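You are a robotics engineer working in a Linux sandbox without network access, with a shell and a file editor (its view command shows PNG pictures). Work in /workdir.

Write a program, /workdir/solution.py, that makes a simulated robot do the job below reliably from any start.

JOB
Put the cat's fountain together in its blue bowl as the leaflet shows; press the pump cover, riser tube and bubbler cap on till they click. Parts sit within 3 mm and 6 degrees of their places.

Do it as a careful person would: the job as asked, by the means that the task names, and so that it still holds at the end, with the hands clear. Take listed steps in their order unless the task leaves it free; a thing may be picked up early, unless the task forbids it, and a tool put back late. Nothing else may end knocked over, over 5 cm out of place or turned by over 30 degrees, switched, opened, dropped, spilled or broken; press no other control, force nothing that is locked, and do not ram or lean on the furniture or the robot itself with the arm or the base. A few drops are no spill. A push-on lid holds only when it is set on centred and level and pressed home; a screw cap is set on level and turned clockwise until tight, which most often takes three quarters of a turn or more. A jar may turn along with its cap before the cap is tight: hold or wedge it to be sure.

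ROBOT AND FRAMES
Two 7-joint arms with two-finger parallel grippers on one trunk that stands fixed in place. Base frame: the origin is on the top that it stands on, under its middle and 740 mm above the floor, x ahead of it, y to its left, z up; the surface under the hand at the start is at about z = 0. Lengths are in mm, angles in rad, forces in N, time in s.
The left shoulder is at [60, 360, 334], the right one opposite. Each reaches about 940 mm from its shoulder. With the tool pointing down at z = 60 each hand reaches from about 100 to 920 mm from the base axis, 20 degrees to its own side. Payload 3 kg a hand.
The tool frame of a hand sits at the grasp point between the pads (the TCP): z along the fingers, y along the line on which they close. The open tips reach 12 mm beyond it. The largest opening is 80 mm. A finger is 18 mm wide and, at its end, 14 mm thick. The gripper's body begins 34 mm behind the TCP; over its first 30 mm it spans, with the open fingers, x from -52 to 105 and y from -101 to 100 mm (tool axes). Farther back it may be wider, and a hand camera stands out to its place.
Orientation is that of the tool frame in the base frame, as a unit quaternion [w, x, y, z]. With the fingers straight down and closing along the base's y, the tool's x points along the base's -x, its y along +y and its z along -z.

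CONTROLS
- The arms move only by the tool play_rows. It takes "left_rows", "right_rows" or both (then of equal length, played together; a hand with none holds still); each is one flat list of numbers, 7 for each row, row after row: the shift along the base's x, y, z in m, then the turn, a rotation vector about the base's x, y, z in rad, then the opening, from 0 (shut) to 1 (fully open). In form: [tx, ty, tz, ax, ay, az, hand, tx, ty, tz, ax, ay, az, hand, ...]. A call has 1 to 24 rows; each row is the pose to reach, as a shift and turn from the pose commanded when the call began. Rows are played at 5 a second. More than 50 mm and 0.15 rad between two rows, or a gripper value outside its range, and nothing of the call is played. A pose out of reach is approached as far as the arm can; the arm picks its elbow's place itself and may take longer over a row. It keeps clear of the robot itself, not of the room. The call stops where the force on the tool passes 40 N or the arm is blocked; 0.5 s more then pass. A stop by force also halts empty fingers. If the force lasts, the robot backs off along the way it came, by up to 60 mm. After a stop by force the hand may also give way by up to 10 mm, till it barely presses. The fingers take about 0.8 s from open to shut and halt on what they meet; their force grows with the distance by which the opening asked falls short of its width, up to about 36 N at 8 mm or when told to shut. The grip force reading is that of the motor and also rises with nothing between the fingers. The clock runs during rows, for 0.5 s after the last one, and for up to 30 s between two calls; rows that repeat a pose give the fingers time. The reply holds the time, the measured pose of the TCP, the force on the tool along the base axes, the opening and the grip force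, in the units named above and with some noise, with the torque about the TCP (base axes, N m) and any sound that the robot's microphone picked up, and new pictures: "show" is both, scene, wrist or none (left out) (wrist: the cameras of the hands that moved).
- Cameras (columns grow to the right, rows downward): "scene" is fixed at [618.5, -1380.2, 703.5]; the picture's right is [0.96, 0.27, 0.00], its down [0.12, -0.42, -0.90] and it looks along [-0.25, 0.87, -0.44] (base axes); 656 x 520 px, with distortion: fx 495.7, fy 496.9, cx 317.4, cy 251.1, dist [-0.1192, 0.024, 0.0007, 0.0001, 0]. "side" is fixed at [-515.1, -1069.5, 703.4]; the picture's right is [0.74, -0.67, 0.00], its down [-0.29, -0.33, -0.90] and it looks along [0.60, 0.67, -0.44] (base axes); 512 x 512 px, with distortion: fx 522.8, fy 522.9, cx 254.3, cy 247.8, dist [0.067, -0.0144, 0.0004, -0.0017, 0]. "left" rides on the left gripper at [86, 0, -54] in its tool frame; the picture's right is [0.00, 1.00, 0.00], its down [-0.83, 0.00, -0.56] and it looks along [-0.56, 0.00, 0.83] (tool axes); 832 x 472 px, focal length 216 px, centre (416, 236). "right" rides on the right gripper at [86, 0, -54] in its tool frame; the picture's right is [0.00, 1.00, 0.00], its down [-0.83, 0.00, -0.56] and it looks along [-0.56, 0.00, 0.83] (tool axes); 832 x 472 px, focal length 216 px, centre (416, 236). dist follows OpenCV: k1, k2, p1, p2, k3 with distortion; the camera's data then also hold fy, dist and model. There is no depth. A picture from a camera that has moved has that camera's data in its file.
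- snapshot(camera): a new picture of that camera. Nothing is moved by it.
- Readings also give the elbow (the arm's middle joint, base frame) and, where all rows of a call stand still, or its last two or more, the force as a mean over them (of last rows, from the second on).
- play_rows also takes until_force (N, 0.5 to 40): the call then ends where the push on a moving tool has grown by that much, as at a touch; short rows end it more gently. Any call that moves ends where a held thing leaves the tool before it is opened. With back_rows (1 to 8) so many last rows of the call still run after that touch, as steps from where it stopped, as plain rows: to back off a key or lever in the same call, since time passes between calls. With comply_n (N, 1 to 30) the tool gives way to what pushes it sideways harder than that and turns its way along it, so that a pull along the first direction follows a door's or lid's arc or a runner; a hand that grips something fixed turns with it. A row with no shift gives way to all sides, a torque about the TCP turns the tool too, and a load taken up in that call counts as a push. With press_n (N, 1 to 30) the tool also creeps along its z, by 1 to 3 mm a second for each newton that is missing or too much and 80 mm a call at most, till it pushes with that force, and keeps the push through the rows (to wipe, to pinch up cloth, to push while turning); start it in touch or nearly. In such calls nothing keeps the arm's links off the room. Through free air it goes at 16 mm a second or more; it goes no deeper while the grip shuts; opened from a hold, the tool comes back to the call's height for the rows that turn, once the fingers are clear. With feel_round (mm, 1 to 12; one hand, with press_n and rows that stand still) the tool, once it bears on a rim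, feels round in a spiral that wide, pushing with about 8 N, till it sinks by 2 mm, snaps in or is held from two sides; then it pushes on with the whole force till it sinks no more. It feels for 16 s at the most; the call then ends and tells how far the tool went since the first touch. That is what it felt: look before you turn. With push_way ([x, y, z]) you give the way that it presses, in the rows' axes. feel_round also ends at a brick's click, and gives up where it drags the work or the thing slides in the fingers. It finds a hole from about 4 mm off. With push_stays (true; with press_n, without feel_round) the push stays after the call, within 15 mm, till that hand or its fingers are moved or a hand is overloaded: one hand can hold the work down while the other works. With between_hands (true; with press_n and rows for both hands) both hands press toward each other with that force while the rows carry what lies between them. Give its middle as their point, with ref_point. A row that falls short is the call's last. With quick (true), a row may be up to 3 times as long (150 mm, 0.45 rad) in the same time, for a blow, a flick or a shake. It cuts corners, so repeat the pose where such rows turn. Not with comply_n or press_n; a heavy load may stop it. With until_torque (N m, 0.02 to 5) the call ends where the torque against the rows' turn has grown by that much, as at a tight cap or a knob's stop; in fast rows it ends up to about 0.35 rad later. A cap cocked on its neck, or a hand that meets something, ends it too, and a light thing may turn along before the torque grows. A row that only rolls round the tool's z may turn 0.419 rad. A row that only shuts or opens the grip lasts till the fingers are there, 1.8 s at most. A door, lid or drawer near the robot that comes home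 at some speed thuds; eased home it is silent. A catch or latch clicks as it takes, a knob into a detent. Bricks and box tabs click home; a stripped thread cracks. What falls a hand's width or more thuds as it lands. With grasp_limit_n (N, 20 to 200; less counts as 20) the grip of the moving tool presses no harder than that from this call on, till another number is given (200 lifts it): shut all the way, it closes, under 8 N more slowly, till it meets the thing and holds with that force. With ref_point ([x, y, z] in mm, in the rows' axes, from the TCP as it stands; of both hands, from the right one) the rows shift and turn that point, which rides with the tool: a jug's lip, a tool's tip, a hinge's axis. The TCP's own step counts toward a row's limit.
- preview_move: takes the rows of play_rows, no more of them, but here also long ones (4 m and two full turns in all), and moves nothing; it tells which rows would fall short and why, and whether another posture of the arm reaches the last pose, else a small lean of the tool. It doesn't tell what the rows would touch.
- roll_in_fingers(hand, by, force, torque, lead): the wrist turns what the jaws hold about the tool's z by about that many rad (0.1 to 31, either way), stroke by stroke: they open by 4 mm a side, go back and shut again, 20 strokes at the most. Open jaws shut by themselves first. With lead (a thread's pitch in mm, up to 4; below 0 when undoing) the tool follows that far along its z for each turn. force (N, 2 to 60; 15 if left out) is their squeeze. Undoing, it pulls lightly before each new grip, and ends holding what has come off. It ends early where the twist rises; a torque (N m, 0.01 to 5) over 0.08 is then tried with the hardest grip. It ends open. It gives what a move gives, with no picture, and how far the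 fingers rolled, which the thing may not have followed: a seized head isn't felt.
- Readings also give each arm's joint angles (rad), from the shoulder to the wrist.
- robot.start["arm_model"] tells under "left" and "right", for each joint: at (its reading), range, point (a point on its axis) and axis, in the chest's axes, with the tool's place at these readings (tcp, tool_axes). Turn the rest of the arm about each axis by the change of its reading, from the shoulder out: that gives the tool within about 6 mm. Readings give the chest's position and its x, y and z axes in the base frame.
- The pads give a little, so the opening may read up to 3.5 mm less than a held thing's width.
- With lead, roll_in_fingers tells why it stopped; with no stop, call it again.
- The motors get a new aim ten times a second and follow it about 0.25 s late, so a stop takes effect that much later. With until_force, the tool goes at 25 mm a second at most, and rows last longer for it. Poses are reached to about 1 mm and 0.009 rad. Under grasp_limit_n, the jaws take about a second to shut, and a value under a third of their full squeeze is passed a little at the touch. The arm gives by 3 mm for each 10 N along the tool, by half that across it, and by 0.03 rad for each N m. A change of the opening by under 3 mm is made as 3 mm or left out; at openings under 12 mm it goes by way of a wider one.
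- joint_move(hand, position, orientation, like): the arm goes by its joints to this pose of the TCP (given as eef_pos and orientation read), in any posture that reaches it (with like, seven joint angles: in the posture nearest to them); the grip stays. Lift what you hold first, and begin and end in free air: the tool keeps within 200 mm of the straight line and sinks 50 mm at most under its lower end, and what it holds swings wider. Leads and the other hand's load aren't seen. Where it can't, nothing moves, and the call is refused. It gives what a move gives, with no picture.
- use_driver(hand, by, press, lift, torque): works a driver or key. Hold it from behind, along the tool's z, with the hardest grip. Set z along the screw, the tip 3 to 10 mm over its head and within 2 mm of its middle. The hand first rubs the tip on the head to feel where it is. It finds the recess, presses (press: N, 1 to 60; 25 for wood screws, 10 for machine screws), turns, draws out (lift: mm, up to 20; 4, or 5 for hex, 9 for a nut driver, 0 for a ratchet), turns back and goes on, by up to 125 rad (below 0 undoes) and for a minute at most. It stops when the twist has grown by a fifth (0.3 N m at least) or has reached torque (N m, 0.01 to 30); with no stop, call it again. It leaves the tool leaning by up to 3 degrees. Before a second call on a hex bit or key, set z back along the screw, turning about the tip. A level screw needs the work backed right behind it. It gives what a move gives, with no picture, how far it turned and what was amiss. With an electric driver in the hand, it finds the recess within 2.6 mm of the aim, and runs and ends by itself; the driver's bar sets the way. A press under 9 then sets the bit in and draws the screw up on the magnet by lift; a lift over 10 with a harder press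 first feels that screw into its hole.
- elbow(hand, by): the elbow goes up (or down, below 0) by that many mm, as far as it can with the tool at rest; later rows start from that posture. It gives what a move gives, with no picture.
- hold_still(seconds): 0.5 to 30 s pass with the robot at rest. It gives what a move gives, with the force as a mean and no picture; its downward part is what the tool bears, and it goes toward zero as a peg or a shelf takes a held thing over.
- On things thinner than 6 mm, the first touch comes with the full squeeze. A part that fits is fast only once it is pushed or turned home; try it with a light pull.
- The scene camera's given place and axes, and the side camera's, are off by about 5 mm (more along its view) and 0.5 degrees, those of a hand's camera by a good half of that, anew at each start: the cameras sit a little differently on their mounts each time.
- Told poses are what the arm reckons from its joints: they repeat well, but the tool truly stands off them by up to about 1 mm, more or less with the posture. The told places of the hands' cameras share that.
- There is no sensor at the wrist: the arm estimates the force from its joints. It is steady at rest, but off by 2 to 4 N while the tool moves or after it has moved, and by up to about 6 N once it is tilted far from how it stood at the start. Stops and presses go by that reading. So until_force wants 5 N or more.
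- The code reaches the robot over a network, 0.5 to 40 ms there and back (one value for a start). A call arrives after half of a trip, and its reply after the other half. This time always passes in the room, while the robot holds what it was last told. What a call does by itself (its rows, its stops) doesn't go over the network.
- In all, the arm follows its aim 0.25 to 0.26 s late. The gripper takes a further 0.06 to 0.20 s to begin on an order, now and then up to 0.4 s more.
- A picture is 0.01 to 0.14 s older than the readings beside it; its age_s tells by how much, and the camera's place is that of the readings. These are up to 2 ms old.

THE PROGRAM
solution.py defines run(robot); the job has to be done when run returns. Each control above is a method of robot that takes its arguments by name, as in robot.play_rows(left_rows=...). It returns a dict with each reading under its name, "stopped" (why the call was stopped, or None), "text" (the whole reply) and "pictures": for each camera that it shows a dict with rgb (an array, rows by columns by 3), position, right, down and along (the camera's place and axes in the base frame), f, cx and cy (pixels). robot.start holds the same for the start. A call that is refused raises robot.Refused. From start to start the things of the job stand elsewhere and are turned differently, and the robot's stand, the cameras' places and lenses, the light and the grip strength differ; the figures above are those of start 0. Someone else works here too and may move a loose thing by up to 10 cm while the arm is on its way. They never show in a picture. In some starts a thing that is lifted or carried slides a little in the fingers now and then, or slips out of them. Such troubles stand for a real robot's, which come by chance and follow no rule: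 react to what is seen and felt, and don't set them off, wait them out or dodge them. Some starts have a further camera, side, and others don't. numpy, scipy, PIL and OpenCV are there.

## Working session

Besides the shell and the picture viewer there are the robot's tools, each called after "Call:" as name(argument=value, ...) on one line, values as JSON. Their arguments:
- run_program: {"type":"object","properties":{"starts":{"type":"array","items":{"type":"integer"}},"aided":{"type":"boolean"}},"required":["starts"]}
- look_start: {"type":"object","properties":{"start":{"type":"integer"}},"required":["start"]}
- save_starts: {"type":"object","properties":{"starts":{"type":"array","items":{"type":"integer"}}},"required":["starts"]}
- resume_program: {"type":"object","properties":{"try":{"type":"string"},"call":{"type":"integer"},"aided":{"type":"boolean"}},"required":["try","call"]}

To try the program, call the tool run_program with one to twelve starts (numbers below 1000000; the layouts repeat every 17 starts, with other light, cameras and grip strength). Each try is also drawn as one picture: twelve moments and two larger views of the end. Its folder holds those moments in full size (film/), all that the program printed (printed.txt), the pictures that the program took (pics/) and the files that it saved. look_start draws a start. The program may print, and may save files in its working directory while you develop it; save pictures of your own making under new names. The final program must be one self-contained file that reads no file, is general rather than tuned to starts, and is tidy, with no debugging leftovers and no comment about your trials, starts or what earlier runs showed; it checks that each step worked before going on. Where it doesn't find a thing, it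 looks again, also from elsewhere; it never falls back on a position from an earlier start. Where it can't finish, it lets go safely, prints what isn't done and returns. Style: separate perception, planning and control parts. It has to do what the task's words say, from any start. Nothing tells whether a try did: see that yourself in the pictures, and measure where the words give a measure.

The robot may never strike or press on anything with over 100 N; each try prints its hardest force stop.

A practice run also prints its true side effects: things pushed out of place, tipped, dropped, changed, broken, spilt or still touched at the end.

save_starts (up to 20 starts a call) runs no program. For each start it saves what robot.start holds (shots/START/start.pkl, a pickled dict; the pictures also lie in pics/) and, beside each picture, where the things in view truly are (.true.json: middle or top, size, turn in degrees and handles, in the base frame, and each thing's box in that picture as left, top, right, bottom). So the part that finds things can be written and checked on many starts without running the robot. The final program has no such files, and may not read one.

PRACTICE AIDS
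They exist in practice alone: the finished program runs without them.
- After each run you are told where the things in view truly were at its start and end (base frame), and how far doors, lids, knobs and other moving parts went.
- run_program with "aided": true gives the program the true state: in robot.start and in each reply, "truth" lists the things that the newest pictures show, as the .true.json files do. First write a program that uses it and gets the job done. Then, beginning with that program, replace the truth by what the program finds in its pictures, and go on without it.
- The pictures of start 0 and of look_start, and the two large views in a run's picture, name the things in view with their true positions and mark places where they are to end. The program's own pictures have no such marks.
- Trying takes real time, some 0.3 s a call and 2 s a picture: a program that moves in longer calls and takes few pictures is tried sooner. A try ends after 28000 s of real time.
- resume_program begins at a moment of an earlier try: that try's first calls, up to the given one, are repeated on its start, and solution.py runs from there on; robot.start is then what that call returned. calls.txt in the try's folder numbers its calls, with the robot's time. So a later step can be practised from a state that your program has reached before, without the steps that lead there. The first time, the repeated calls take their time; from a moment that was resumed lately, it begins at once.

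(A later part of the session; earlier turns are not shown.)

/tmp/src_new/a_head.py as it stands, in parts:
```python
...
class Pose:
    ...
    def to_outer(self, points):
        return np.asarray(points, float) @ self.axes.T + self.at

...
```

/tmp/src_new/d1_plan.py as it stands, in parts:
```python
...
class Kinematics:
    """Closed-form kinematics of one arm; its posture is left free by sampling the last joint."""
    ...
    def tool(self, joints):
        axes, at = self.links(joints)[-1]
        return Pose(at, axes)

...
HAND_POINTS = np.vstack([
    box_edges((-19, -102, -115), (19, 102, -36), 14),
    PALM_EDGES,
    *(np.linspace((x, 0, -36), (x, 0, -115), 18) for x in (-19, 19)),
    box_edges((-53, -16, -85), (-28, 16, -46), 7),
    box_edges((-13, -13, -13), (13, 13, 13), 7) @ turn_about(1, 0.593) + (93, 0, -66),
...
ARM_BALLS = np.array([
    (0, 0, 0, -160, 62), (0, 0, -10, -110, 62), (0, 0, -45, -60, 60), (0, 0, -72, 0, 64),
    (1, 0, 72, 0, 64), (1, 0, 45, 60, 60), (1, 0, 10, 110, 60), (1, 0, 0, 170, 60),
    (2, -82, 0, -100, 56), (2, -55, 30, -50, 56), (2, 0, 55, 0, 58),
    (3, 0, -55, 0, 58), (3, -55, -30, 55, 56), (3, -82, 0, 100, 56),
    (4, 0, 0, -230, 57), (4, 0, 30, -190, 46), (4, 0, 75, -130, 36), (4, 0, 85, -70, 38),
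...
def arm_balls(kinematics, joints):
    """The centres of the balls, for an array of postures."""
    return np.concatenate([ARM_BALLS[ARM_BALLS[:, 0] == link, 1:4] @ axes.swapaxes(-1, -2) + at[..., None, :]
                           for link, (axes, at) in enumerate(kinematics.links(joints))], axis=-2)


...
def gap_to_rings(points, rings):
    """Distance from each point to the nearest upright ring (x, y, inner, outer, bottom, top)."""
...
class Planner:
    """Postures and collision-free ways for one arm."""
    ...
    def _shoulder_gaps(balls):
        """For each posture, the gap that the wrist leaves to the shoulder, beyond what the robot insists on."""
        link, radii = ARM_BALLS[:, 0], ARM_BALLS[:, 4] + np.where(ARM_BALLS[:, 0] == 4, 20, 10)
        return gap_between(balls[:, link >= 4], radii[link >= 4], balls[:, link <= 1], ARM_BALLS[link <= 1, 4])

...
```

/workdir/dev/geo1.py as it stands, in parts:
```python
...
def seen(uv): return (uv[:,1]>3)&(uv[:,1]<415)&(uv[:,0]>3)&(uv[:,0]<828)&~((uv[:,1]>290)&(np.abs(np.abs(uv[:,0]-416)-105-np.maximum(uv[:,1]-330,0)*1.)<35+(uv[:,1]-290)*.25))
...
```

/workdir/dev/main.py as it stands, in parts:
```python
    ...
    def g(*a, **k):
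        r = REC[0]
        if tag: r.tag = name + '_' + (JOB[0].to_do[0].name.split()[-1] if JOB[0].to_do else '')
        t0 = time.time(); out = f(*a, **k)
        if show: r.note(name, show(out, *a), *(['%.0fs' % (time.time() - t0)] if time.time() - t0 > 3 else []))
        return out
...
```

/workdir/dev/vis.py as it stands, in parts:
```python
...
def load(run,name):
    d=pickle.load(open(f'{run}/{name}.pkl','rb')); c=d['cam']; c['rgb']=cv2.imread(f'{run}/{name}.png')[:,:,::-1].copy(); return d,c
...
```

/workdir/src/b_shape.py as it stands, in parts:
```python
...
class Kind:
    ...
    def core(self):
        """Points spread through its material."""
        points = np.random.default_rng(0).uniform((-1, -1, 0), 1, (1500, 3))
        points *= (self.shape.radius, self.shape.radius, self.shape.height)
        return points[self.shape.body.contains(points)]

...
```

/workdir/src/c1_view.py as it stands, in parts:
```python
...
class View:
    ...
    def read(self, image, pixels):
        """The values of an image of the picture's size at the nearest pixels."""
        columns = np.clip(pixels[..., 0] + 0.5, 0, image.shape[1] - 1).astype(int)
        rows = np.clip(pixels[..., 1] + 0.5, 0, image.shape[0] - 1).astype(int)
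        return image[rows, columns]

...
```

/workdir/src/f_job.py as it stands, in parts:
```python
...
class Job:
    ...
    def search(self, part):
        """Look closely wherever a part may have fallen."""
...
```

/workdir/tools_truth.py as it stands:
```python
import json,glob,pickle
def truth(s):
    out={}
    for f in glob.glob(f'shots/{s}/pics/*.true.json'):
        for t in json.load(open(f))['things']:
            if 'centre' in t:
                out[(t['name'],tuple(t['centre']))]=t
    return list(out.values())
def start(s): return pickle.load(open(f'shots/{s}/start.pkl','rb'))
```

```bash
cd /workdir; sed -n '373,520p' runs/048_start436/log.txt | grep -v -e snapshot -e '# route' | sed -E 's/  +/ /g; s/ F \[[^]]*\]//' | cut -c1-330 | awk '!/joint_move r t/ || NR<12' | head -70; echo; for r in runs/0{26,27,38,39,44,48}_*; do n=$(grep -c REFUSED $r/log.txt); [ $n -gt 0 ] && echo -n "$(basename $r):$n "; done; echo; grep -h "would meet" runs/0{38,39,44,48}_*/log.txt | sed -E 's/  +/ /g; s/ F \[[^]]*\]//' | cut -c1-300 | head -30
```

```text
258 joint_move r t 403.5 [233.6, -112.3, 125.0] q [0.7, -0.07, 0.08, 2.77, 0.54, 0.92, 0.12] w 66.0 0.1 
259 joint_move r t 405.0 [282.4, -41.9, 184.4] q [0.72, -0.2, 0.08, 2.77, 1.12, 0.74, 0.25] w 66.0 0.0 
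260 joint_move r t 406.8 [286.4, -110.6, 97.7] q [0.76, -0.03, 0.12, 2.85, 1.9, 0.33, 0.18] w 66.0 0.1 
261 joint_move r t 408.5 [179.0, -256.3, 51.2] q [0.72, 0.14, 0.26, 2.95, 2.63, -0.07, 0.18] w 66.0 0.0 
 # confirm cup [ 177.9 -255.5 -0. ] tilt0.0 s0.87 
263 play_rows r t 409.4 [179.1, -255.9, 49.9] q [0.73, 0.14, 0.25, 2.95, 2.63, -0.06, 0.18] w 66.0 0.1 {'until_force': 10} ["right hand out of reach, approached as far as the arm can: row 1 (row 1: the arm would meet the robot's body; short by 4.0 mm and 0.0 rad)"]
264 play_rows r t 410.1 [179.2, -255.9, 50.0] q [0.73, 0.14, 0.25, 2.95, 2.63, -0.06, 0.18] w 66.0 0.1 ["right hand out of reach, approached as far as the arm can: row 1 (row 1: the arm would meet the robot's body; short by 15.0 mm and 0.0 rad)"]
 # !!!!! TROUBLE something is in the fingers' way | last: cup [ 177.9 -255.5 -0. ] tilt0.0 s0.87; cup [ 177.8 -255.5 -0. ] tilt0.0 s0.87
265 play_rows r t 411.9 [178.9, -255.5, 74.8] q [0.0, 0.06, 0.85, 2.93, 2.87, -0.18, -0.19] w 66.0 0.1 {'until_force': 15} ['right hand out of reach, approached as far as the arm can: row 3 (row 3: joint 5 at its end (1 is at the shoulder); short by 11.0 mm and 0.0 rad)']
266 play_rows r t 412.9 [178.8, -255.5, 74.7] q [0.0, 0.06, 0.85, 2.93, 2.87, -0.18, -0.19] w 79.9 0.1 
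267 play_rows r t 413.6 [179.1, -255.5, 75.9] q [-0.03, 0.06, 0.88, 2.93, 2.88, -0.18, -0.2] w 79.9 0.0 {'until_force': 15} ["right hand out of reach, approached as far as the arm can: row 1 (row 1: the arm would meet the robot's body; short by 7.0 mm and 0.0 rad)"]
 # inventory cup [ 177.9 -255.5 -0. ] tilt0.0 s0.87; cap [ 263.8 -843.5 0. ] tilt0.0 s0.82; stand [ 188.7 -501.2 0. ] tilt0.0 s0.74
 # fitting ===== cup [ 177.9 -255.5 -0. ] tilt0.0 s0.87 lean 0 h -105 180 roll 0 put [ 334. -396. 76.] q [ 0.73 0.14 0.24 2.94 2.67 -0.07 0.13] [ 1.85 -0.17 -1.88 2.57 2.83 -0.54 0.24]
281 play_rows r t 431.9 [193.9, -56.9, 187.4] q [0.55, -0.09, 0.49, 2.55, 0.28, 1.24, 0.24] w 66.0 0.1 
284 joint_move REFUSED it found no way there; nothing moved [ 0.73 0.14 0.24 2.94 2.67 -0.07 0.13]
286 joint_move REFUSED it found no way there; nothing moved [ 0.73 0.14 0.24 2.94 2.67 -0.07 0.13]
288 joint_move REFUSED it found no way there; nothing moved [ 0.73 0.14 0.24 2.94 2.67 -0.07 0.13]
290 joint_move REFUSED it found no way there; nothing moved [ 0.73 0.14 0.24 2.94 2.67 -0.07 0.13]
 # !!!!! TROUBLE the arm finds no way | last: stand [ 188. -501.1 0. ] tilt0.0 s0.73; stand [ 188. -501.3 0. ] tilt0.0 s0.79
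291 play_rows r t 440.4 [203.6, -229.5, 75.2] q [-0.3, 0.08, 1.22, 2.91, 2.63, -0.14, -0.02] w 66.0 0.1 {'until_force': 15} ["right hand out of reach, approached as far as the arm can: row 2 (row 2: the arm would meet the robot's body; short by 6.0 mm and 0.0 rad)"]
292 play_rows r t 441.3 [203.5, -229.5, 75.1] q [-0.3, 0.09, 1.22, 2.91, 2.63, -0.14, -0.02] w 79.9 0.0 
 # inventory cup [ 177.9 -255.5 -0. ] tilt0.0 s0.87; cap [ 263.8 -843.5 0. ] tilt0.0 s0.82; stand [ 188.7 -501.2 0. ] tilt0.0 s0.74
 # fitting ===== cup [ 177.9 -255.5 -0. ] tilt0.0 s0.87 lean 0 h -105 180 roll 0 put [ 334. -396. 76.] q [ 0.78 0.13 0.28 2.98 2.5 -0.06 0.38] [ 1.85 -0.17 -1.88 2.57 2.83 -0.54 0.24]
306 play_rows r t 458.2 [194.2, -56.5, 187.5] q [0.55, -0.09, 0.49, 2.54, 0.28, 1.25, 0.24] w 66.0 0.1 
309 joint_move REFUSED it found no way there; nothing moved [ 0.78 0.13 0.28 2.98 2.5 -0.06 0.38]
311 joint_move REFUSED it found no way there; nothing moved [ 0.78 0.13 0.28 2.98 2.5 -0.06 0.38]
313 joint_move REFUSED it found no way there; nothing moved [ 0.78 0.13 0.28 2.98 2.5 -0.06 0.38]
315 joint_move REFUSED it found no way there; nothing moved [ 0.78 0.13 0.28 2.98 2.5 -0.06 0.38]
 # !!!!! TROUBLE the arm finds no way | last: stand [ 187.5 -501. 0. ] tilt0.0 s0.68; stand [ 188.5 -500.8 0. ] tilt0.0 s0.77
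316 play_rows r t 467.3 [191.6, -231.8, 73.2] q [-0.24, 0.1, 1.09, 2.9, 2.82, -0.14, -0.25] w 66.0 0.0 {'until_force': 15} ["right hand out of reach, approached as far as the arm can: row 3 (row 3: the arm would meet the robot's body; short by 12.0 mm and 0.0 rad)"]
317 play_rows r t 468.2 [191.6, -231.8, 73.1] q [-0.24, 0.1, 1.09, 2.9, 2.82, -0.14, -0.25] w 79.9 0.0 
318 play_rows r t 469.0 [191.7, -231.9, 74.4] q [-0.26, 0.1, 1.11, 2.89, 2.84, -0.15, -0.27] w 79.9 0.0 {'until_force': 15} ["right hand out of reach, approached as far as the arm can: row 1 (row 1: the arm would meet the robot's body; short by 7.0 mm and 0.0 rad)"]
 # inventory cup [ 177.9 -255.5 -0. ] tilt0.0 s0.87; cap [ 263.8 -843.5 0. ] tilt0.0 s0.82; stand [ 188.7 -501.2 0. ] tilt0.0 s0.74
 # fitting ===== cup [ 177.9 -255.5 -0. ] tilt0.0 s0.87 lean 0 h -105 180 roll 0 put [ 334. -396. 76.] q [ 0.72 0.14 -0.24 2.94 -2.66 -0.07 -1.31] [ 1.85 -0.17 -1.88 2.57 2.83 -0.54 0.24]
332 play_rows r t 484.9 [193.8, -56.3, 187.1] q [0.58, -0.09, 0.46, 2.55, 0.28, 1.24, 0.24] w 66.0 0.0 
335 joint_move REFUSED it found no way there; nothing moved [ 0.72 0.14 -0.24 2.94 -2.66 -0.07 -1.31]
337 joint_move REFUSED it found no way there; nothing moved [ 0.72 0.14 -0.24 2.94 -2.66 -0.07 -1.31]
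339 joint_move REFUSED it found no way there; nothing moved [ 0.72 0.14 -0.24 2.94 -2.66 -0.07 -1.31]
341 joint_move REFUSED it found no way there; nothing moved [ 0.72 0.14 -0.24 2.94 -2.66 -0.07 -1.31]
 # !!!!! TROUBLE the arm finds no way | last: stand [ 187.6 -500.9 0. ] tilt0.0 s0.73; stand [ 188.9 -501.1 0. ] tilt0.0 s0.73
342 play_rows r t 494.7 [196.9, -233.6, 74.7] q [1.72, 0.08, -1.04, 2.89, -2.88, -0.14, -0.73] w 66.0 0.1 {'until_force': 15} ["right hand out of reach, approached as far as the arm can: row 3 (row 3: the arm would meet the robot's body; short by 11.0 mm and 0.0 rad)"]
343 play_rows r t 495.6 [197.0, -233.7, 74.6] q [1.72, 0.08, -1.04, 2.89, -2.88, -0.14, -0.73] w 79.9 0.0 
344 play_rows r t 496.4 [197.0, -233.6, 74.6] q [1.72, 0.08, -1.04, 2.89, -2.88, -0.14, -0.73] w 79.9 0.0 {'until_force': 15} ["right hand out of reach, approached as far as the arm can: row 1 (row 1: the arm would meet the robot's body; short by 8.0 mm and 0.0 rad)"]
 # inventory cup [ 177.9 -255.5 -0. ] tilt0.0 s0.87; cap [ 263.8 -843.5 0. ] tilt0.0 s0.82; stand [ 188.7 -501.2 0. ] tilt0.0 s0.74
 # fitting ===== cup [ 177.9 -255.5 -0. ] tilt0.0 s0.87 lean 0 h -105 180 roll 0 put [ 334. -396. 76.] q [ 0.66 0.12 -0.28 2.98 -2.47 -0.05 -1.6 ] [ 1.85 -0.17 -1.88 2.57 2.83 -0.54 0.24]
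358 play_rows r t 512.4 [170.7, -40.4, 187.2] q [2.36, -0.06, -1.1, 2.48, -0.08, 1.28, 0.01] w 66.0 0.1 
362 joint_move REFUSED it found no way there; nothing moved [ 0.66 0.12 -0.28 2.98 -2.47 -0.05 -1.6 ]
364 joint_move REFUSED it found no way there; nothing moved [ 0.66 0.12 -0.28 2.98 -2.47 -0.05 -1.6 ]
366 joint_move REFUSED it found no way there; nothing moved [ 0.66 0.12 -0.28 2.98 -2.47 -0.05 -1.6 ]
 # !!!!! TROUBLE the arm finds no way | last: stand [ 187.7 -500.7 0. ] tilt0.0 s0.69; stand [ 188.4 -501. 0. ] tilt0.0 s0.79
367 play_rows r t 522.2 [172.2, -229.4, 80.3] q [1.68, 0.05, -0.95, 2.91, -2.88, -0.19, -0.9] w 66.0 0.0 {'until_force': 15} ['right hand out of reach, approached as far as the arm can: row 3 (row 3: joint 5 at its end (1 is at the shoulder); short by 15.0 mm and 0.0 rad)']

026_start200:4 026_start201:9 026_start202:6 026_start203:6 026_start204:7 026_start205:10 026_start206:10 026_start207:2 026_start208:6 026_start209:3 026_start210:5 026_start211:7 027_start300:10 027_start302:8 027_start303:7 027_start304:1 027_start305:1 027_start306:1 027_start307:11 027_start308:2 038_start403:5 038_start404:9 038_start405:5 038_start406:2 038_start407:4 038_start408:4 038_start409:6 038_start410:4 038_start411:4 038_start412:6 038_start413:6 038_start414:7 039_start415:6 039_start416:4 039_start417:6 039_start418:12 039_start419:2 039_start420:4 039_start421:7 039_start424:3 039_start425:4 039_start426:6 044_start511:7 044_start513:3 044_start514:5 044_start516:7 044_start522:22 044_start524:4 044_start526:1 048_start427:5 048_start428:4 048_start430:5 048_start431:5 048_start432:4 048_start433:3 048_start434:6 048_start435:8 048_start436:18 048_start437:4 048_start438:13 
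66 play_rows r t 101.4 [237.8, -307.7, 88.3] q [-1.66, -0.12, 1.76, 2.88, -2.69, -0.27, 1.76] w 17.0 0.0 {'until_force': 15} ["right hand out of reach, approached as far as the arm can: row 1 (row 1: the arm would meet the robot's body; short by 10.0 mm and 0.0 rad)"]
97 play_rows r t 158.1 [238.9, -332.2, 86.5] q [-0.74, 0.07, 1.01, 2.87, 2.88, -0.25, 0.8] w 0.0 16.8 ["right hand out of reach, approached as far as the arm can: row 4 (row 4: the arm would meet the robot's body; short by 4.0 mm and 0.0 rad)"]
85 play_rows r t 133.6 [218.5, -315.0, 77.8] q [-0.59, 0.07, 1.02, 2.92, 2.82, -0.2, 0.43] w 0.0 27.5 ["right hand out of reach, approached as far as the arm can: row 3 (row 3: the arm would meet the robot's body; short by 12.0 mm and 0.0 rad)"]
585 play_rows r t 858.3 [211.6, -295.7, 74.6] q [-0.42, 0.09, 1.02, 2.92, 2.72, -0.19, -0.04] w 0.0 21.2 ["right hand out of reach, approached as far as the arm can: row 3 (row 3: the arm would meet the robot's body; short by 5.0 mm and 0.0 rad)"]
587 play_rows r t 859.5 [211.7, -295.7, 74.4] q [-0.43, 0.09, 1.02, 2.92, 2.72, -0.19, -0.04] w 0.0 22.0 {'until_force': 15} ["right hand out of reach, approached as far as the arm can: row 1 (row 1: the arm would meet the robot's body; short by 8.0 mm and 0.0 rad)"]
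92 play_rows r t 160.9 [226.4, -313.8, 60.6] q [-0.17, 0.13, 0.76, 2.95, 2.4, -0.14, 0.29] w 0.0 31.0 {'until_force': 30} ["right hand out of reach, approached as far as the arm can: row 13 (row 13: the arm would meet the robot's body; short by 6.0 mm and 0.0 rad)"]
93 play_rows r t 162.1 [229.7, -315.7, 84.8] q [-0.78, 0.08, 1.18, 2.89, 2.81, -0.24, -0.3] w 0.0 31.2 ["right hand out of reach, approached as far as the arm can: row 3 (row 3: the arm would meet the robot's body; short by 5.0 mm and 0.0 rad)"]
54 play_rows r t 93.0 [207.9, -259.5, 86.2] q [-0.41, 0.07, 1.12, 2.88, 2.88, -0.24, 0.96] w 0.0 31.4 {'until_force': 15} ["right hand out of reach, approached as far as the arm can: row 4 (row 4: the arm would meet the robot's body; short by 11.0 mm and 0.0 rad)"]
230 play_rows r t 357.8 [139.4, -214.1, 79.2] q [0.28, 0.06, 0.92, 2.91, 2.88, -0.2, 0.94] w 66.2 0.1 {'until_force': 15} ["right hand out of reach, approached as far as the arm can: row 3 (row 3: the arm would meet the robot's body; short by 16.0 mm and 0.0 rad)"]
263 play_rows r t 409.4 [179.1, -255.9, 49.9] q [0.73, 0.14, 0.25, 2.95, 2.63, -0.06, 0.18] w 66.0 0.1 {'until_force': 10} ["right hand out of reach, approached as far as the arm can: row 1 (row 1: the arm would meet the robot's body; short by 4.0 mm and 0.0 rad)"]
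264 play_rows r t 410.1 [179.2, -255.9, 50.0] q [0.73, 0.14, 0.25, 2.95, 2.63, -0.06, 0.18] w 66.0 0.1 ["right hand out of reach, approached as far as the arm can: row 1 (row 1: the arm would meet the robot's body; short by 15.0 mm and 0.0 rad)"]
267 play_rows r t 413.6 [179.1, -255.5, 75.9] q [-0.03, 0.06, 0.88, 2.93, 2.88, -0.18, -0.2] w 79.9 0.0 {'until_force': 15} ["right hand out of reach, approached as far as the arm can: row 1 (row 1: the arm would meet the robot's body; short by 7.0 mm and 0.0 rad)"]
291 play_rows r t 440.4 [203.6, -229.5, 75.2] q [-0.3, 0.08, 1.22, 2.91, 2.63, -0.14, -0.02] w 66.0 0.1 {'until_force': 15} ["right hand out of reach, approached as far as the arm can: row 2 (row 2: the arm would meet the robot's body; short by 6.0 mm and 0.0 rad)"]
316 play_rows r t 467.3 [191.6, -231.8, 73.2] q [-0.24, 0.1, 1.09, 2.9, 2.82, -0.14, -0.25] w 66.0 0.0 {'until_force': 15} ["right hand out of reach, approached as far as the arm can: row 3 (row 3: the arm would meet the robot's body; short by 12.0 mm and 0.0 rad)"]
318 play_rows r t 469.0 [191.7, -231.9, 74.4] q [-0.26, 0.1, 1.11, 2.89, 2.84, -0.15, -0.27] w 79.9 0.0 {'until_force': 15} ["right hand out of reach, approached as far as the arm can: row 1 (row 1: the arm would meet the robot's body; short by 7.0 mm and 0.0 rad)"]
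342 play_rows r t 494.7 [196.9, -233.6, 74.7] q [1.72, 0.08, -1.04, 2.89, -2.88, -0.14, -0.73] w 66.0 0.1 {'until_force': 15} ["right hand out of reach, approached as far as the arm can: row 3 (row 3: the arm would meet the robot's body; short by 11.0 mm and 0.0 rad)"]
344 play_rows r t 496.4 [197.0, -233.6, 74.6] q [1.72, 0.08, -1.04, 2.89, -2.88, -0.14, -0.73] w 79.9 0.0 {'until_force': 15} ["right hand out of reach, approached as far as the arm can: row 1 (row 1: the arm would meet the robot's body; short by 8.0 mm and 0.0 rad)"]
```

```bash
cd /workdir; cat dev/p1.py | head -40; cat > dev/k9.py <<'E'
exec(open('/workdir/dev/core.py').read())
import ast,os
def model(start):
    for s in (start, start%17):
        f='/workdir/shots/%d/start.pkl'%s
        if os.path.exists(f):
            d=pickle.load(open(f,'rb')); return Kinematics(d['arm_model']['right'],d['chest position'])
ok=[];lim=[];ref=[]
for r in sorted(glob.glob('/workdir/runs/0[2-4]*_start*')):
    if not os.path.exists(r+'/log.txt') or int(r.split('/')[-1][:3])<20: continue
    L=open(r+'/log.txt').read().split('\n')
    for i,l in enumerate(L):
        m=re.search(r' r t [\d.]+ \[[^]]*\] q (\[[^]]*\]).* w ([\d.]+)',l)
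        if m:
            q=ast.literal_eval(m[1])+[float(m[2])]
            (lim if "meet the robot" in l else ok).append((q,r[14:]+' '+l[:3]+' '+l[-130:]))
        m=re.search(r'REFUSED.*\[([^]]*)\]',l)
        if m: ref.append(([float(x) for x in m[1].split()]+[80],r[14:]+' '+l[:3], '# ' in L[i+1]))
pickle.dump((ok,lim,ref),open('/workdir/dev/k9.pkl','wb'))
print(len(ok),len(lim),len(ref),sum(x[2] for x in ref))
E
python3 dev/k9.py; ls shots | tr '\n' ' '
```

```text
exec(open('dev/core.py').read())
from tools_truth import *
PN={p.name:p for p in STEPS}
def world(s):
    st=start(s);K=Kinematics(st['arm_model']['right'],st['chest position']);KL=Kinematics(st['arm_model']['left'],st['chest position'])
    T=[t for t in truth(s) if 'size' in t];U=[]
    for t in T:
        if not any(u['name']==t['name'] and np.linalg.norm(np.subtract(u['centre'],t['centre']))<9 for u in U): U.append(t)
    at=lambda t:np.r_[t['centre'][:2],t['foot_top_z'][0]];g=lambda n:[t for t in U if t['name']==n][0]
    tb=Table(497,[Thing(BOWL,upright(at(g('fountain bowl'))))],[Thing(STAND,upright(at(g('impeller'))*[1,1,0]))]+[Thing(PN[t['name']],upright(at(t),np.radians(-65))) for t in U if t['name'] in PN])
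    P=Planner(K);return tb,P,Handling(P,tb,arm_balls(KL,np.array([0,0,0,2,0,1,0.]))),K
def lean_of(g): return np.degrees(np.arctan2(g.axes[0,2],-g.axes[2,2]))
if __name__=='__main__':
  for s in map(int,sys.argv[1:]):
    tb,P,H,K=world(s);near=np.array([0,0,0,2.8,2.7,-.3,0]);out=[];t0=time.time()
    for p in STEPS:
        th=[t for t in tb.loose if t.kind is p]
        if not th: out.append(p.name+' ABSENT');tb.fitted.append(Thing(p,tb.seat_of(p)));continue
        th=th[0];sh=None;tr=H.fitting(th,near);n=p.name.split()[-1][:4]
        if not tr:
            t1=time.time();d=H.staging(th,near);sh=None;home=tb.fitted[0].pose.at
            if not d and (sh:=H.making_room(th,near)) is not None: tb.move_bowl(home+sh);d=H.staging(th,near)
            if not d: out.append(n+' R%d NO-DRAW'%apart(th.pose.at,np.array([65.5,-353.8,0])))
            else:
                tool=d.take.frame.carrying(d.grip);vp=H.viewpoint(th,near)
                out.append(n+' stage %s l%d back%.0f gaps%s d%d %.0fs %s'%('' if sh is None else sh[:2].round(),round(lean_of(d.grip)),abs(d.grip.at[0]),np.round(np.ravel(P.hand_gaps([tool],H.around(p.opening,th))),1),apart(d.put.frame.at,th.pose.at),time.time()-t1,'NOVIEW' if vp is None else ''));tb.loose.remove(th);th=Thing(p,d.put.frame);tb.loose.append(th)
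                tr=H.fitting(th,near)
                if not tr: out.append('NOFIT')
        if tr:
            near=tr.put.joints
            if round(lean_of(tr.grip))!=p.leans[0]: out.append(n+' l%d'%round(lean_of(tr.grip)))
        seat=tb.seat_of(p);tb.loose.remove(th);tb.fitted.append(Thing(p,seat))
        if sh is not None: out.append('back' if H.sliding(-sh,near) else 'NOBACK');tb.move_bowl(home)
    print(s,round(time.time()-t0),out,flush=True)
31462 26 1303 303
0 1 10 11 12 13 14 15 16 2 3 4 5 6 7 8 9 
```

```bash
cd /workdir; cat > dev/k10.py <<'E'
exec(open('/workdir/dev/core.py').read())
from tools_truth import *
st=start(0);K=Kinematics(st['arm_model']['right'],st['chest position']);P=Planner(K)
print(K.shoulder,[start(s)['arm_model']['right']['point'][0] for s in (1,5,11)],[start(s)['chest position'] for s in (1,5,11)])
ok,lim,ref=pickle.load(open('dev/k9.pkl','rb'))
def feats(Q):
    Q=np.array(Q);q=Q[:,:7];b=arm_balls(K,q);R=ARM_BALLS[:,4]
    foot=gap_to_rings(b,P.foot)-R
    return b,foot,P._shoulder_gaps(b)
def pair(b):
    L=ARM_BALLS[:,0];R=ARM_BALLS[:,4]
    d=np.linalg.norm(b[L>=4][:,None]-b[L<=1],axis=-1)-R[L>=4][:,None]-R[L<=1]
    i,j=np.unravel_index(d.argmin(),d.shape);return i+14,j,round(d.min(),1)
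for name,S in (('lim',lim),('ref',[x for x in ref if x[2]])):
    b,foot,sh=feats([x[0] for x in S]);seen=set()
    for k,x in enumerate(S):
        key=tuple(np.round(x[0][:7],1))
        if key in seen: continue
        seen.add(key)
        f=foot[k,8:]
        if name=='lim' or (f.min()<40 or sh[k]<15): print(name,x[1][:16],np.array(x[0][:7]),'foot',f.argmin()+8,f.min().round(1),'sh',sh[k].round(1),*pair(b[k]))
b,foot,sh=feats([x[0] for x in ok])
print('ok foot min per ball',foot.min(0).round(0));print('ok sh pct',np.percentile(sh,[0,.1,.5,1,2,5]))
E
python3 dev/k10.py | head -90
```

```text
[  60.  -360.   333.9] [[60.0, -360.0, 0.0], [60.0, -360.0, 0.0], [60.0, -360.0, 0.0]] [[-0.2, 0.1, 333.9], [-0.0, -0.1, 334.0], [0.0, -0.2, 334.2]]
lim 020_start3 28    [ 0.24  0.36  0.73  2.86 -0.55  1.08  0.25] foot 24 85.2 sh 39.4 17 4 59.4
lim 020_start3 48    [ 0.14  0.48  0.79  2.81 -0.62  1.2   0.47] foot 24 86.4 sh 46.6 17 4 66.6
lim 020_start3 122   [ 0.34  0.38  0.66  2.84 -0.53  1.11  0.44] foot 24 85.0 sh 50.4 17 4 70.4
lim 020_start3 142   [ 0.26  0.41  0.72  2.83 -0.56  1.15  0.47] foot 24 85.3 sh 48.2 17 4 68.2
lim 020_start3 163   [ 0.15  0.39  0.79  2.86 -0.6   1.09  0.3 ] foot 24 84.3 sh 32.9 17 4 52.9
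lim 021_start3 88    [-0.16  0.06  1.01  2.91  2.88 -0.21  0.91] foot 24 35.0 sh -6.1 22 4 3.9
lim 026_start209 110 [-0.77  0.11  1.28  2.91  2.63 -0.23 -3.21] foot 24 44.3 sh -6.4 22 4 3.6
lim 027_start300 390 [-0.04  0.07  1.15  2.87  2.88 -0.26  0.52] foot 24 50.6 sh -2.2 22 4 7.8
lim 027_start305 189 [-1.13  0.06  1.03  2.89  2.88 -0.23  1.21] foot 24 45.9 sh -1.5 22 4 8.5
lim 039_start426 66  [-1.66 -0.12  1.76  2.88 -2.69 -0.27  1.76] foot 24 54.4 sh -5.9 22 4 4.1
lim 044_start511 97  [-0.74  0.07  1.01  2.87  2.88 -0.25  0.8 ] foot 24 50.2 sh 5.7 22 4 15.7
lim 044_start513 85  [-0.59  0.07  1.02  2.92  2.82 -0.2   0.43] foot 24 32.9 sh -6.0 22 4 4.0
lim 044_start514 585 [-0.42  0.09  1.02  2.92  2.72 -0.19 -0.04] foot 25 28.4 sh 0.3 22 4 10.3
lim 048_start428 92  [-0.17  0.13  0.76  2.95  2.4  -0.14  0.29] foot 25 16.2 sh 35.6 22 4 45.6
lim 048_start428 93  [-0.78  0.08  1.18  2.89  2.81 -0.24 -0.3 ] foot 25 35.7 sh -6.3 22 4 3.7
lim 048_start433 54  [-0.41  0.07  1.12  2.88  2.88 -0.24  0.96] foot 24 46.4 sh -3.8 22 4 6.2
lim 048_start436 230 [ 0.28  0.06  0.92  2.91  2.88 -0.2   0.94] foot 24 34.2 sh -0.3 22 4 9.7
lim 048_start436 263 [ 0.73  0.14  0.25  2.95  2.63 -0.06  0.18] foot 25 6.4 sh 32.0 25 0 42.0
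lim 048_start436 267 [-0.03  0.06  0.88  2.93  2.88 -0.18 -0.2 ] foot 24 26.4 sh -3.1 22 4 6.9
lim 048_start436 291 [-0.3   0.08  1.22  2.91  2.63 -0.14 -0.02] foot 25 32.1 sh -2.9 22 4 7.1
lim 048_start436 316 [-0.24  0.1   1.09  2.9   2.82 -0.14 -0.25] foot 25 29.3 sh -5.1 22 4 4.9
lim 048_start436 318 [-0.26  0.1   1.11  2.89  2.84 -0.15 -0.27] foot 25 33.1 sh -4.6 22 4 5.4
lim 048_start436 342 [ 1.72  0.08 -1.04  2.89 -2.88 -0.14 -0.73] foot 24 40.0 sh -2.7 22 3 7.3
ref 020_start1 32  [-1.81  0.84  1.67  2.97 -0.79  1.33  0.61] foot 24 103.7 sh -12.3 17 4 7.7
ref 020_start1 69  [-1.44  0.83  1.58  2.93 -0.83  1.42  0.57] foot 24 97.5 sh -9.2 17 4 10.8
ref 020_start1 73  [-1.49  0.85  1.6   2.95 -0.86  1.42  0.58] foot 24 94.1 sh -16.2 17 4 3.8
ref 020_start1 75  [-1.53  0.87  1.62  2.96 -0.88  1.41  0.58] foot 24 95.8 sh -19.6 17 4 0.4
ref 020_start1 111 [-1.41  0.8   1.57  2.93 -0.8   1.4   0.54] foot 24 95.6 sh -7.2 17 4 12.8
ref 020_start14 58  [-1.04  1.    1.56  2.88 -0.92  1.32 -1.78] foot 24 137.0 sh -3.3 17 4 16.7
ref 020_start14 61  [-1.11  1.    1.55  2.91 -0.93  1.37 -1.81] foot 24 119.1 sh -12.7 17 4 7.3
ref 020_start14 108 [-1.27  1.05  1.6   2.86 -1.06  1.53 -2.01] foot 24 137.4 sh -6.3 17 4 13.7
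ref 020_start14 149 [-0.94  0.82  1.44  2.91 -0.9   1.11 -1.92] foot 24 118.0 sh -13.3 17 4 6.7
ref 020_start14 152 [-0.85  0.7   1.46  2.89 -0.82  1.04 -1.99] foot 24 129.8 sh -1.0 17 4 19.0
ref 020_start14 155 [-0.87  0.78  1.43  2.89 -0.84  1.06 -1.93] foot 24 127.6 sh -3.2 17 4 16.8
ref 020_start14 161 [-0.89  0.84  1.47  2.89 -0.88  1.1  -1.87] foot 24 132.1 sh -5.4 17 4 14.6
ref 020_start14 163 [-0.96  0.81  1.51  2.91 -0.93  1.13 -1.94] foot 24 125.1 sh -13.9 17 4 6.1
ref 020_start14 165 [-0.79  0.64  1.55  2.91 -0.81  1.04 -1.8 ] foot 24 128.9 sh -3.3 17 4 16.7
ref 020_start14 167 [-0.94  0.85  1.45  2.89 -0.98  1.15 -1.93] foot 24 125.8 sh -13.1 17 4 6.9
ref 020_start14 169 [-0.95  0.8   1.45  2.91 -0.86  1.01 -1.99] foot 24 128.3 sh -10.0 17 4 10.0
ref 020_start14 171 [-0.86  0.78  1.43  2.91 -0.95  1.11 -1.92] foot 24 115.2 sh -17.1 17 4 2.9
ref 020_start14 195 [-0.83  0.74  1.52  2.88 -0.91  1.39 -1.48] foot 24 110.0 sh -3.6 17 4 16.4
ref 020_start14 198 [-0.86  0.76  1.51  2.89 -0.94  1.35 -1.47] foot 24 109.7 sh -9.0 17 4 11.0
ref 020_start14 201 [-1.26  1.1   1.55  2.91 -1.06  1.38 -2.06] foot 24 128.1 sh -22.1 17 4 -2.1
ref 020_start14 239 [-1.17  1.07  1.54  2.89 -0.9   1.51 -2.08] foot 24 115.1 sh -5.1 17 4 14.9
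ref 020_start14 243 [-1.25  1.16  1.58  2.89 -0.97  1.44 -2.03] foot 24 137.0 sh -9.2 17 4 10.8
ref 020_start14 245 [-1.25  1.1   1.53  2.93 -1.    1.45 -2.06] foot 24 109.4 sh -24.1 17 4 -4.1
ref 020_start14 286 [-1.28  1.29  1.51  2.9  -1.    1.32 -1.81] foot 24 145.5 sh -16.1 17 4 3.9
ref 020_start14 339 [-0.88  1.25  1.47  2.82 -1.23  1.47 -1.97] foot 18 144.3 sh -6.1 17 4 13.9
ref 020_start14 342 [-0.98  1.19  1.48  2.86 -1.17  1.45 -1.94] foot 24 136.5 sh -15.3 17 4 4.7
ref 020_start16 35  [-1.81  0.89  1.68  2.98 -0.82  1.3  -2.27] foot 24 109.0 sh -16.8 17 4 3.2
ref 020_start16 87  [-1.27  1.26  1.82  2.97 -0.89  1.71 -2.25] foot 24 129.9 sh -12.5 17 4 7.5
ref 020_start16 135 [-1.5   0.74  1.68  2.97 -0.78  1.28  0.57] foot 24 100.4 sh -11.0 17 4 9.0
ref 020_start16 285 [-1.47  0.85  1.62  2.96 -0.85  1.37  0.63] foot 24 97.5 sh -17.1 17 4 2.9
ref 020_start3 74  [-0.77  0.68  1.69  2.97 -0.88  1.11 -2.18] foot 24 115.1 sh -18.8 17 4 1.2
ref 020_start3 187 [-0.83  0.83  1.6   2.96 -0.94  1.37 -2.27] foot 24 94.7 sh -25.2 17 4 -5.2
ref 020_start4 68  [ 0.21 -1.32 -1.62  2.91 -1.03  1.65 -2.42] foot 24 122.2 sh -20.8 17 3 -0.8
ref 020_start4 113 [ 0.18 -1.26 -1.56  2.99 -0.98  1.62 -2.35] foot 24 102.9 sh -37.0 17 3 -17.0
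ref 020_start4 115 [ 0.18 -1.23 -1.55  2.99 -0.97  1.6  -2.36] foot 24 103.4 sh -35.8 17 3 -15.8
ref 020_start4 159 [ 0.01 -1.22 -1.51  2.93 -0.97  1.69 -2.35] foot 24 121.9 sh -18.3 17 3 1.7
ref 020_start4 163 [ 0.09 -1.25 -1.57  2.95 -1.01  1.68 -2.38] foot 24 109.0 sh -29.0 17 3 -9.0
ref 020_start4 165 [ 0.13 -1.26 -1.6   2.96 -1.02  1.68 -2.39] foot 24 101.5 sh -33.5 17 3 -13.5
ref 020_start4 223 [ 0.   -1.33 -1.35  2.98 -0.98  1.7  -2.18] foot 24 140.1 sh -24.0 17 3 -4.0
ref 020_start4 226 [ 0.02 -1.36 -1.38  2.98 -1.    1.73 -2.18] foot 24 135.8 sh -27.3 17 3 -7.3
ref 020_start4 278 [ 0.17 -1.25 -1.49  2.98 -0.99  1.6  -2.39] foot 24 118.8 sh -32.1 17 3 -12.1
ref 024_start7 88  [ 1.84 -0.09 -2.02  2.9   2.71 -0.49 -3.01] foot 24 57.2 sh 5.7 22 3 15.7
ref 024_start7 91  [ 1.75 -0.1  -2.02  2.91  2.71 -0.4  -2.95] foot 24 48.4 sh 0.1 22 3 10.1
ref 048_start436 290 [ 0.73  0.14  0.24  2.94  2.67 -0.07  0.13] foot 25 8.5 sh 33.9 25 0 43.9
ref 048_start436 315 [ 0.78  0.13  0.28  2.98  2.5  -0.06  0.38] foot 25 5.2 sh 29.8 25 0 39.8
ref 048_start436 341 [ 0.72  0.14 -0.24  2.94 -2.66 -0.07 -1.31] foot 25 8.3 sh 33.8 25 0 43.8
ref 048_start436 366 [ 0.66  0.12 -0.28  2.98 -2.47 -0.05 -1.6 ] foot 25 7.7 sh 20.8 17 3 40.8
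ok foot min per ball [-49.   1.  53. 109. 109. 111. 111. 125. 150. 162. 158. 194. 197. 154. 125. 119. 123.  86.  22.  54.  57.  56.  52.  20.   4.   5.]
ok sh pct [-20.01  -4.47   7.95  19.27  26.42  35.52]
```

```bash
cd /workdir; cat > dev/k11.py <<'E'
exec(open('/workdir/dev/k10.py').read().split('for name,S')[0])
def show(S,name,th):
    b,foot,sh=feats([x[0] for x in S]);seen=set()
    for k in np.argsort(foot[:,25]):
        x=S[k];key=tuple(np.round(np.array(x[0][:7])/3,1))
        if key in seen or foot[k,25]>th: continue
        seen.add(key);T=K.tool(np.array(x[0][:7]));rel=b[k,25]-P.foot_centre
        hp=T.to_outer(HAND_POINTS);g=gap_to_rings(hp,P.foot)
        print(name,x[1][:16],'q5 %.1f'%x[0][4],'f24 %.0f f25 %.0f'%(foot[k,24],foot[k,25]),'ang %.0f z %.0f'%(np.degrees(np.arctan2(rel[1],rel[0])),rel[2]),'hand %.0f'%g.min(),HAND_POINTS[g.argmin()].round(),'tcp',T.at.round())
show(lim,'lim',22);show([x for x in ref if x[2]],'ref',22);show(ok,'ok',24)
E
python3 dev/k11.py | head -60
```

```text
[  60.  -360.   333.9] [[60.0, -360.0, 0.0], [60.0, -360.0, 0.0], [60.0, -360.0, 0.0]] [[-0.2, 0.1, 333.9], [-0.0, -0.1, 334.0], [0.0, -0.2, 334.2]]
lim 048_start436 263 q5 2.6 f24 10 f25 6 ang 69 z 182 hand 1 [-53. -16. -85.] tcp [ 178. -256.   50.]
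lim 048_start428 92  q5 2.4 f24 31 f25 16 ang 37 z 192 hand 3 [ -19. -102.  -36.] tcp [ 227. -314.   61.]
ref 048_start436 315 q5 2.5 f24 8 f25 5 ang 70 z 182 hand -2 [-53. -16. -46.] tcp [ 175. -258.   50.]
ref 048_start436 366 q5 -2.5 f24 12 f25 8 ang 68 z 182 hand 3 [-53. -16. -85.] tcp [ 181. -256.   51.]
ref 048_start436 341 q5 -2.7 f24 12 f25 8 ang 69 z 183 hand 3 [-53. -16. -85.] tcp [ 179. -255.   51.]
ref 048_start436 290 q5 2.7 f24 11 f25 9 ang 69 z 183 hand 2 [-53. -16. -85.] tcp [ 178. -254.   51.]
ok 027_start301 158 q5 2.6 f24 18 f25 5 ang 74 z 147 hand 7 [ -19. -102.  -36.] tcp [ 172. -230.   15.]
ok 039_start416 233 q5 2.7 f24 5 f25 6 ang 102 z 154 hand 1 [-53. -16. -46.] tcp [ 106. -209.   22.]
ok 048_start436 261 q5 2.6 f24 10 f25 6 ang 69 z 183 hand -0 [-53. -16. -46.] tcp [ 177. -257.   50.]
ok 044_start511 200 q5 2.5 f24 26 f25 7 ang 24 z 160 hand 7 [  19. -102. -115.] tcp [ 187. -230.   29.]
ok 044_start511 198 q5 2.5 f24 27 f25 8 ang 23 z 171 hand 7 [  19. -102. -115.] tcp [ 187. -232.   39.]
ok 025_start11 66   q5 2.7 f24 8 f25 10 ang 28 z 153 hand 5 [-53. -16. -46.] tcp [ 220. -350.   21.]
ok 022_start8 229 2 q5 2.7 f24 12 f25 12 ang 102 z 184 hand 0 [-53. -16. -46.] tcp [ 106. -210.   52.]
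ok 048_start436 314 q5 2.4 f24 24 f25 13 ang 66 z 181 hand 14 [ -19. -102. -115.] tcp [ 190. -236.   49.]
ok 032_start209 99  q5 2.7 f24 16 f25 15 ang -31 z 166 hand 11 [-53. -16. -46.] tcp [ 152. -488.   34.]
ok 025_start2 144 1 q5 -2.5 f24 54 f25 15 ang -25 z 146 hand 5 [ -19. -102.  -36.] tcp [ 223. -477.   15.]
ok 039_start418 46  q5 2.7 f24 13 f25 15 ang 72 z 153 hand 9 [-53. -16. -46.] tcp [ 175. -240.   21.]
ok 025_start2 142 1 q5 -2.5 f24 55 f25 15 ang -25 z 156 hand 4 [ -19. -102.  -36.] tcp [ 222. -477.   24.]
ok 027_start301 155 q5 2.6 f24 27 f25 15 ang 73 z 184 hand 12 [ -19. -102. -102.] tcp [ 175. -226.   52.]
ok 032_start312 416 q5 2.6 f24 42 f25 15 ang -20 z 161 hand 10 [ -19. -102.  -36.] tcp [ 215. -469.   29.]
ok 027_start301 159 q5 2.6 f24 28 f25 15 ang 73 z 185 hand 12 [ -19. -102. -102.] tcp [ 175. -225.   53.]
ok 022_start8 225 2 q5 2.7 f24 15 f25 16 ang 102 z 184 hand 5 [-53. -16. -85.] tcp [ 106. -205.   52.]
ok 044_start514 584 q5 2.5 f24 21 f25 16 ang 50 z 192 hand 10 [-53. -16. -85.] tcp [ 209. -290.   60.]
ok 032_start204 166 q5 2.5 f24 29 f25 16 ang -18 z 161 hand 19 [ -19. -102.  -36.] tcp [ 198. -467.   29.]
ok 025_start2 138 2 q5 -2.5 f24 34 f25 17 ang -21 z 148 hand 16 [ -19. -102.  -36.] tcp [ 198. -473.   15.]
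ok 025_start13 121  q5 2.5 f24 58 f25 17 ang -48 z 159 hand 17 [ -19. -102. -115.] tcp [ 269. -502.   66.]
ok 025_start2 158   q5 -2.4 f24 60 f25 18 ang -20 z 148 hand 1 [ -19. -102.  -36.] tcp [ 227. -470.   18.]
ok 039_start418 48  q5 2.6 f24 17 f25 18 ang 73 z 177 hand 9 [-53. -16. -85.] tcp [ 175. -238.   46.]
ok 025_start11 67   q5 2.6 f24 17 f25 18 ang 28 z 176 hand 8 [-53. -16. -46.] tcp [ 223. -350.   44.]
ok 027_start306 51  q5 2.6 f24 23 f25 19 ang -28 z 163 hand 2 [-19. -88. -36.] tcp [ 136. -474.   36.]
ok 021_start1 175   q5 2.7 f24 15 f25 19 ang 103 z 148 hand 11 [-53. -16. -46.] tcp [ 101. -196.   16.]
ok 025_start11 63   q5 2.6 f24 18 f25 19 ang 27 z 177 hand 10 [-53. -16. -85.] tcp [ 226. -351.   46.]
ok 025_start13 122  q5 2.4 f24 60 f25 20 ang -48 z 108 hand 19 [ -19. -102. -115.] tcp [ 270. -505.   14.]
ok 032_start204 164 q5 2.5 f24 34 f25 21 ang -18 z 186 hand 17 [ -19. -102.  -36.] tcp [ 197. -466.   54.]
ok 032_start209 96  q5 2.7 f24 22 f25 22 ang -30 z 186 hand 10 [-53. -16. -46.] tcp [ 156. -486.   54.]
ok 027_start306 48  q5 2.6 f24 25 f25 22 ang -26 z 184 hand -2 [-53. -16. -46.] tcp [ 135. -469.   57.]
ok 032_start209 100 q5 2.6 f24 23 f25 23 ang -31 z 187 hand 11 [-53. -16. -46.] tcp [ 155. -487.   55.]
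ok 048_start436 365 q5 -2.4 f24 24 f25 23 ang 74 z 188 hand 14 [-53. -16. -85.] tcp [ 175. -228.   57.]
ok 022_start11 50   q5 2.5 f24 43 f25 23 ang -3 z 153 hand 22 [  19. -102. -115.] tcp [ 248. -301.   22.]
ok 039_start419 43  q5 2.5 f24 44 f25 24 ang -3 z 177 hand 19 [  19. -102.  -36.] tcp [ 243. -301.   44.]
ok 024_start0 107 t q5 2.6 f24 66 f25 24 ang 1 z 169 hand 16 [  19. -102. -115.] tcp [ 291. -346.   42.]
```

```bash
cd /workdir; grep -v -e snapshot -e '# route' runs/048_start432/log.txt | awk '$1>=33 && $1<=44 || (f && /^ +#/) {print; f=($1<44)}' | sed -E 's/  +/ /g' | cut -c1-300 | head -24; grep -n 'staging' runs/048_start432/log.txt | cut -c1-250
```

```text
33 joint_move r t 57.3 [150.4, -212.8, 93.1] q [0.35, -0.05, 0.88, 2.92, -0.2, 1.02, -0.12] F [0.7, 2.1, 2.7] w 44.0 0.0 
34 play_rows r t 60.6 [149.8, -233.6, 28.2] q [0.35, 0.32, 0.65, 2.89, -0.65, 0.88, 0.22] F [-0.9, 0.8, 3.2] w 44.0 0.1 {'until_force': 10} 
35 play_rows r t 62.2 [149.7, -233.5, 28.2] q [0.35, 0.32, 0.65, 2.89, -0.65, 0.88, 0.22] F [-0.8, 0.7, 3.3] w 30.4 28.8 {'grasp_limit_n': 40} 
36 play_rows r t 64.3 [150.9, -213.7, 93.1] q [0.34, -0.05, 0.88, 2.92, -0.19, 1.02, -0.12] F [-0.1, 1.7, 2.9] w 30.4 27.9 
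37 joint_move r t 65.5 [172.3, -223.7, 78.1] q [0.52, 0.03, 0.61, 2.93, -0.4, 0.96, -0.08] F [-0.4, 2.5, 2.4] w 30.4 28.6 
 # watch_held motor in grip [-1.4 0.03 -0.37] [-0.28 0.62] s0.73 0.73
39 play_rows r t 67.8 [172.7, -222.3, 38.3] q [0.56, 0.25, 0.49, 2.87, -0.6, 0.9, 0.08] F [-0.3, 1.0, 2.9] w 30.4 28.3 {'until_force': 10} 
40 play_rows r t 69.5 [172.7, -222.4, 28.6] q [0.56, 0.3, 0.46, 2.85, -0.63, 0.88, 0.1] F [-0.6, 0.4, 3.5] w 30.4 28.0 {'until_force': 6} 
41 play_rows r t 70.3 [172.7, -222.6, 28.4] q [0.56, 0.3, 0.46, 2.85, -0.63, 0.88, 0.1] F [-1.1, 1.0, 2.6] w 44.2 0.1 stopped in row 1 (right hand): the force on the tool passed its limit at 40 N (the reading 
42 play_rows r t 72.1 [172.2, -222.7, 78.4] q [0.55, 0.04, 0.57, 2.92, -0.39, 0.98, -0.09] F [0.5, 1.4, 2.3] w 43.6 0.0 
 # fitting ===== motor [ 172.2 -224. 0. ] tilt0.0 s1.00 lean 0 h -165 180 roll 0 put [ 310. -350. 6.] q [ 0.9 0.19 0.21 2.89 2.63 -0.08 1.36] [-0.7 0.22 0.88 2.68 2.65 -0.36 0.64]
43 play_rows r t 73.1 [172.4, -222.5, 78.4] q [0.55, 0.04, 0.57, 2.92, -0.39, 0.98, -0.09] F [0.6, 1.2, 2.6] w 43.6 0.0 
44 joint_move r t 74.7 [223.2, -169.1, 84.1] q [0.42, -0.06, 0.44, 2.9, 0.1, 0.7, -0.21] F [0.3, 1.0, 2.3] w 43.6 0.0 
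47:   # staging lean -45 h 85 90 roll 0 put [ 172. -224.    0.] q [ 0.37 -0.05  0.85  2.92 -0.19  1.02 -0.12] [ 0.57  0.03  0.56  2.93 -0.4   0.97 -0.08]
108:   # staging lean -45 h -83 -45 roll 0 put [ 201. -503.    0.] q [-2.22 -0.56  1.43  2.96  0.84  1.35 -0.26] [-2.39 -0.6   1.8   2.77  0.6   1.23 -0.52]
```

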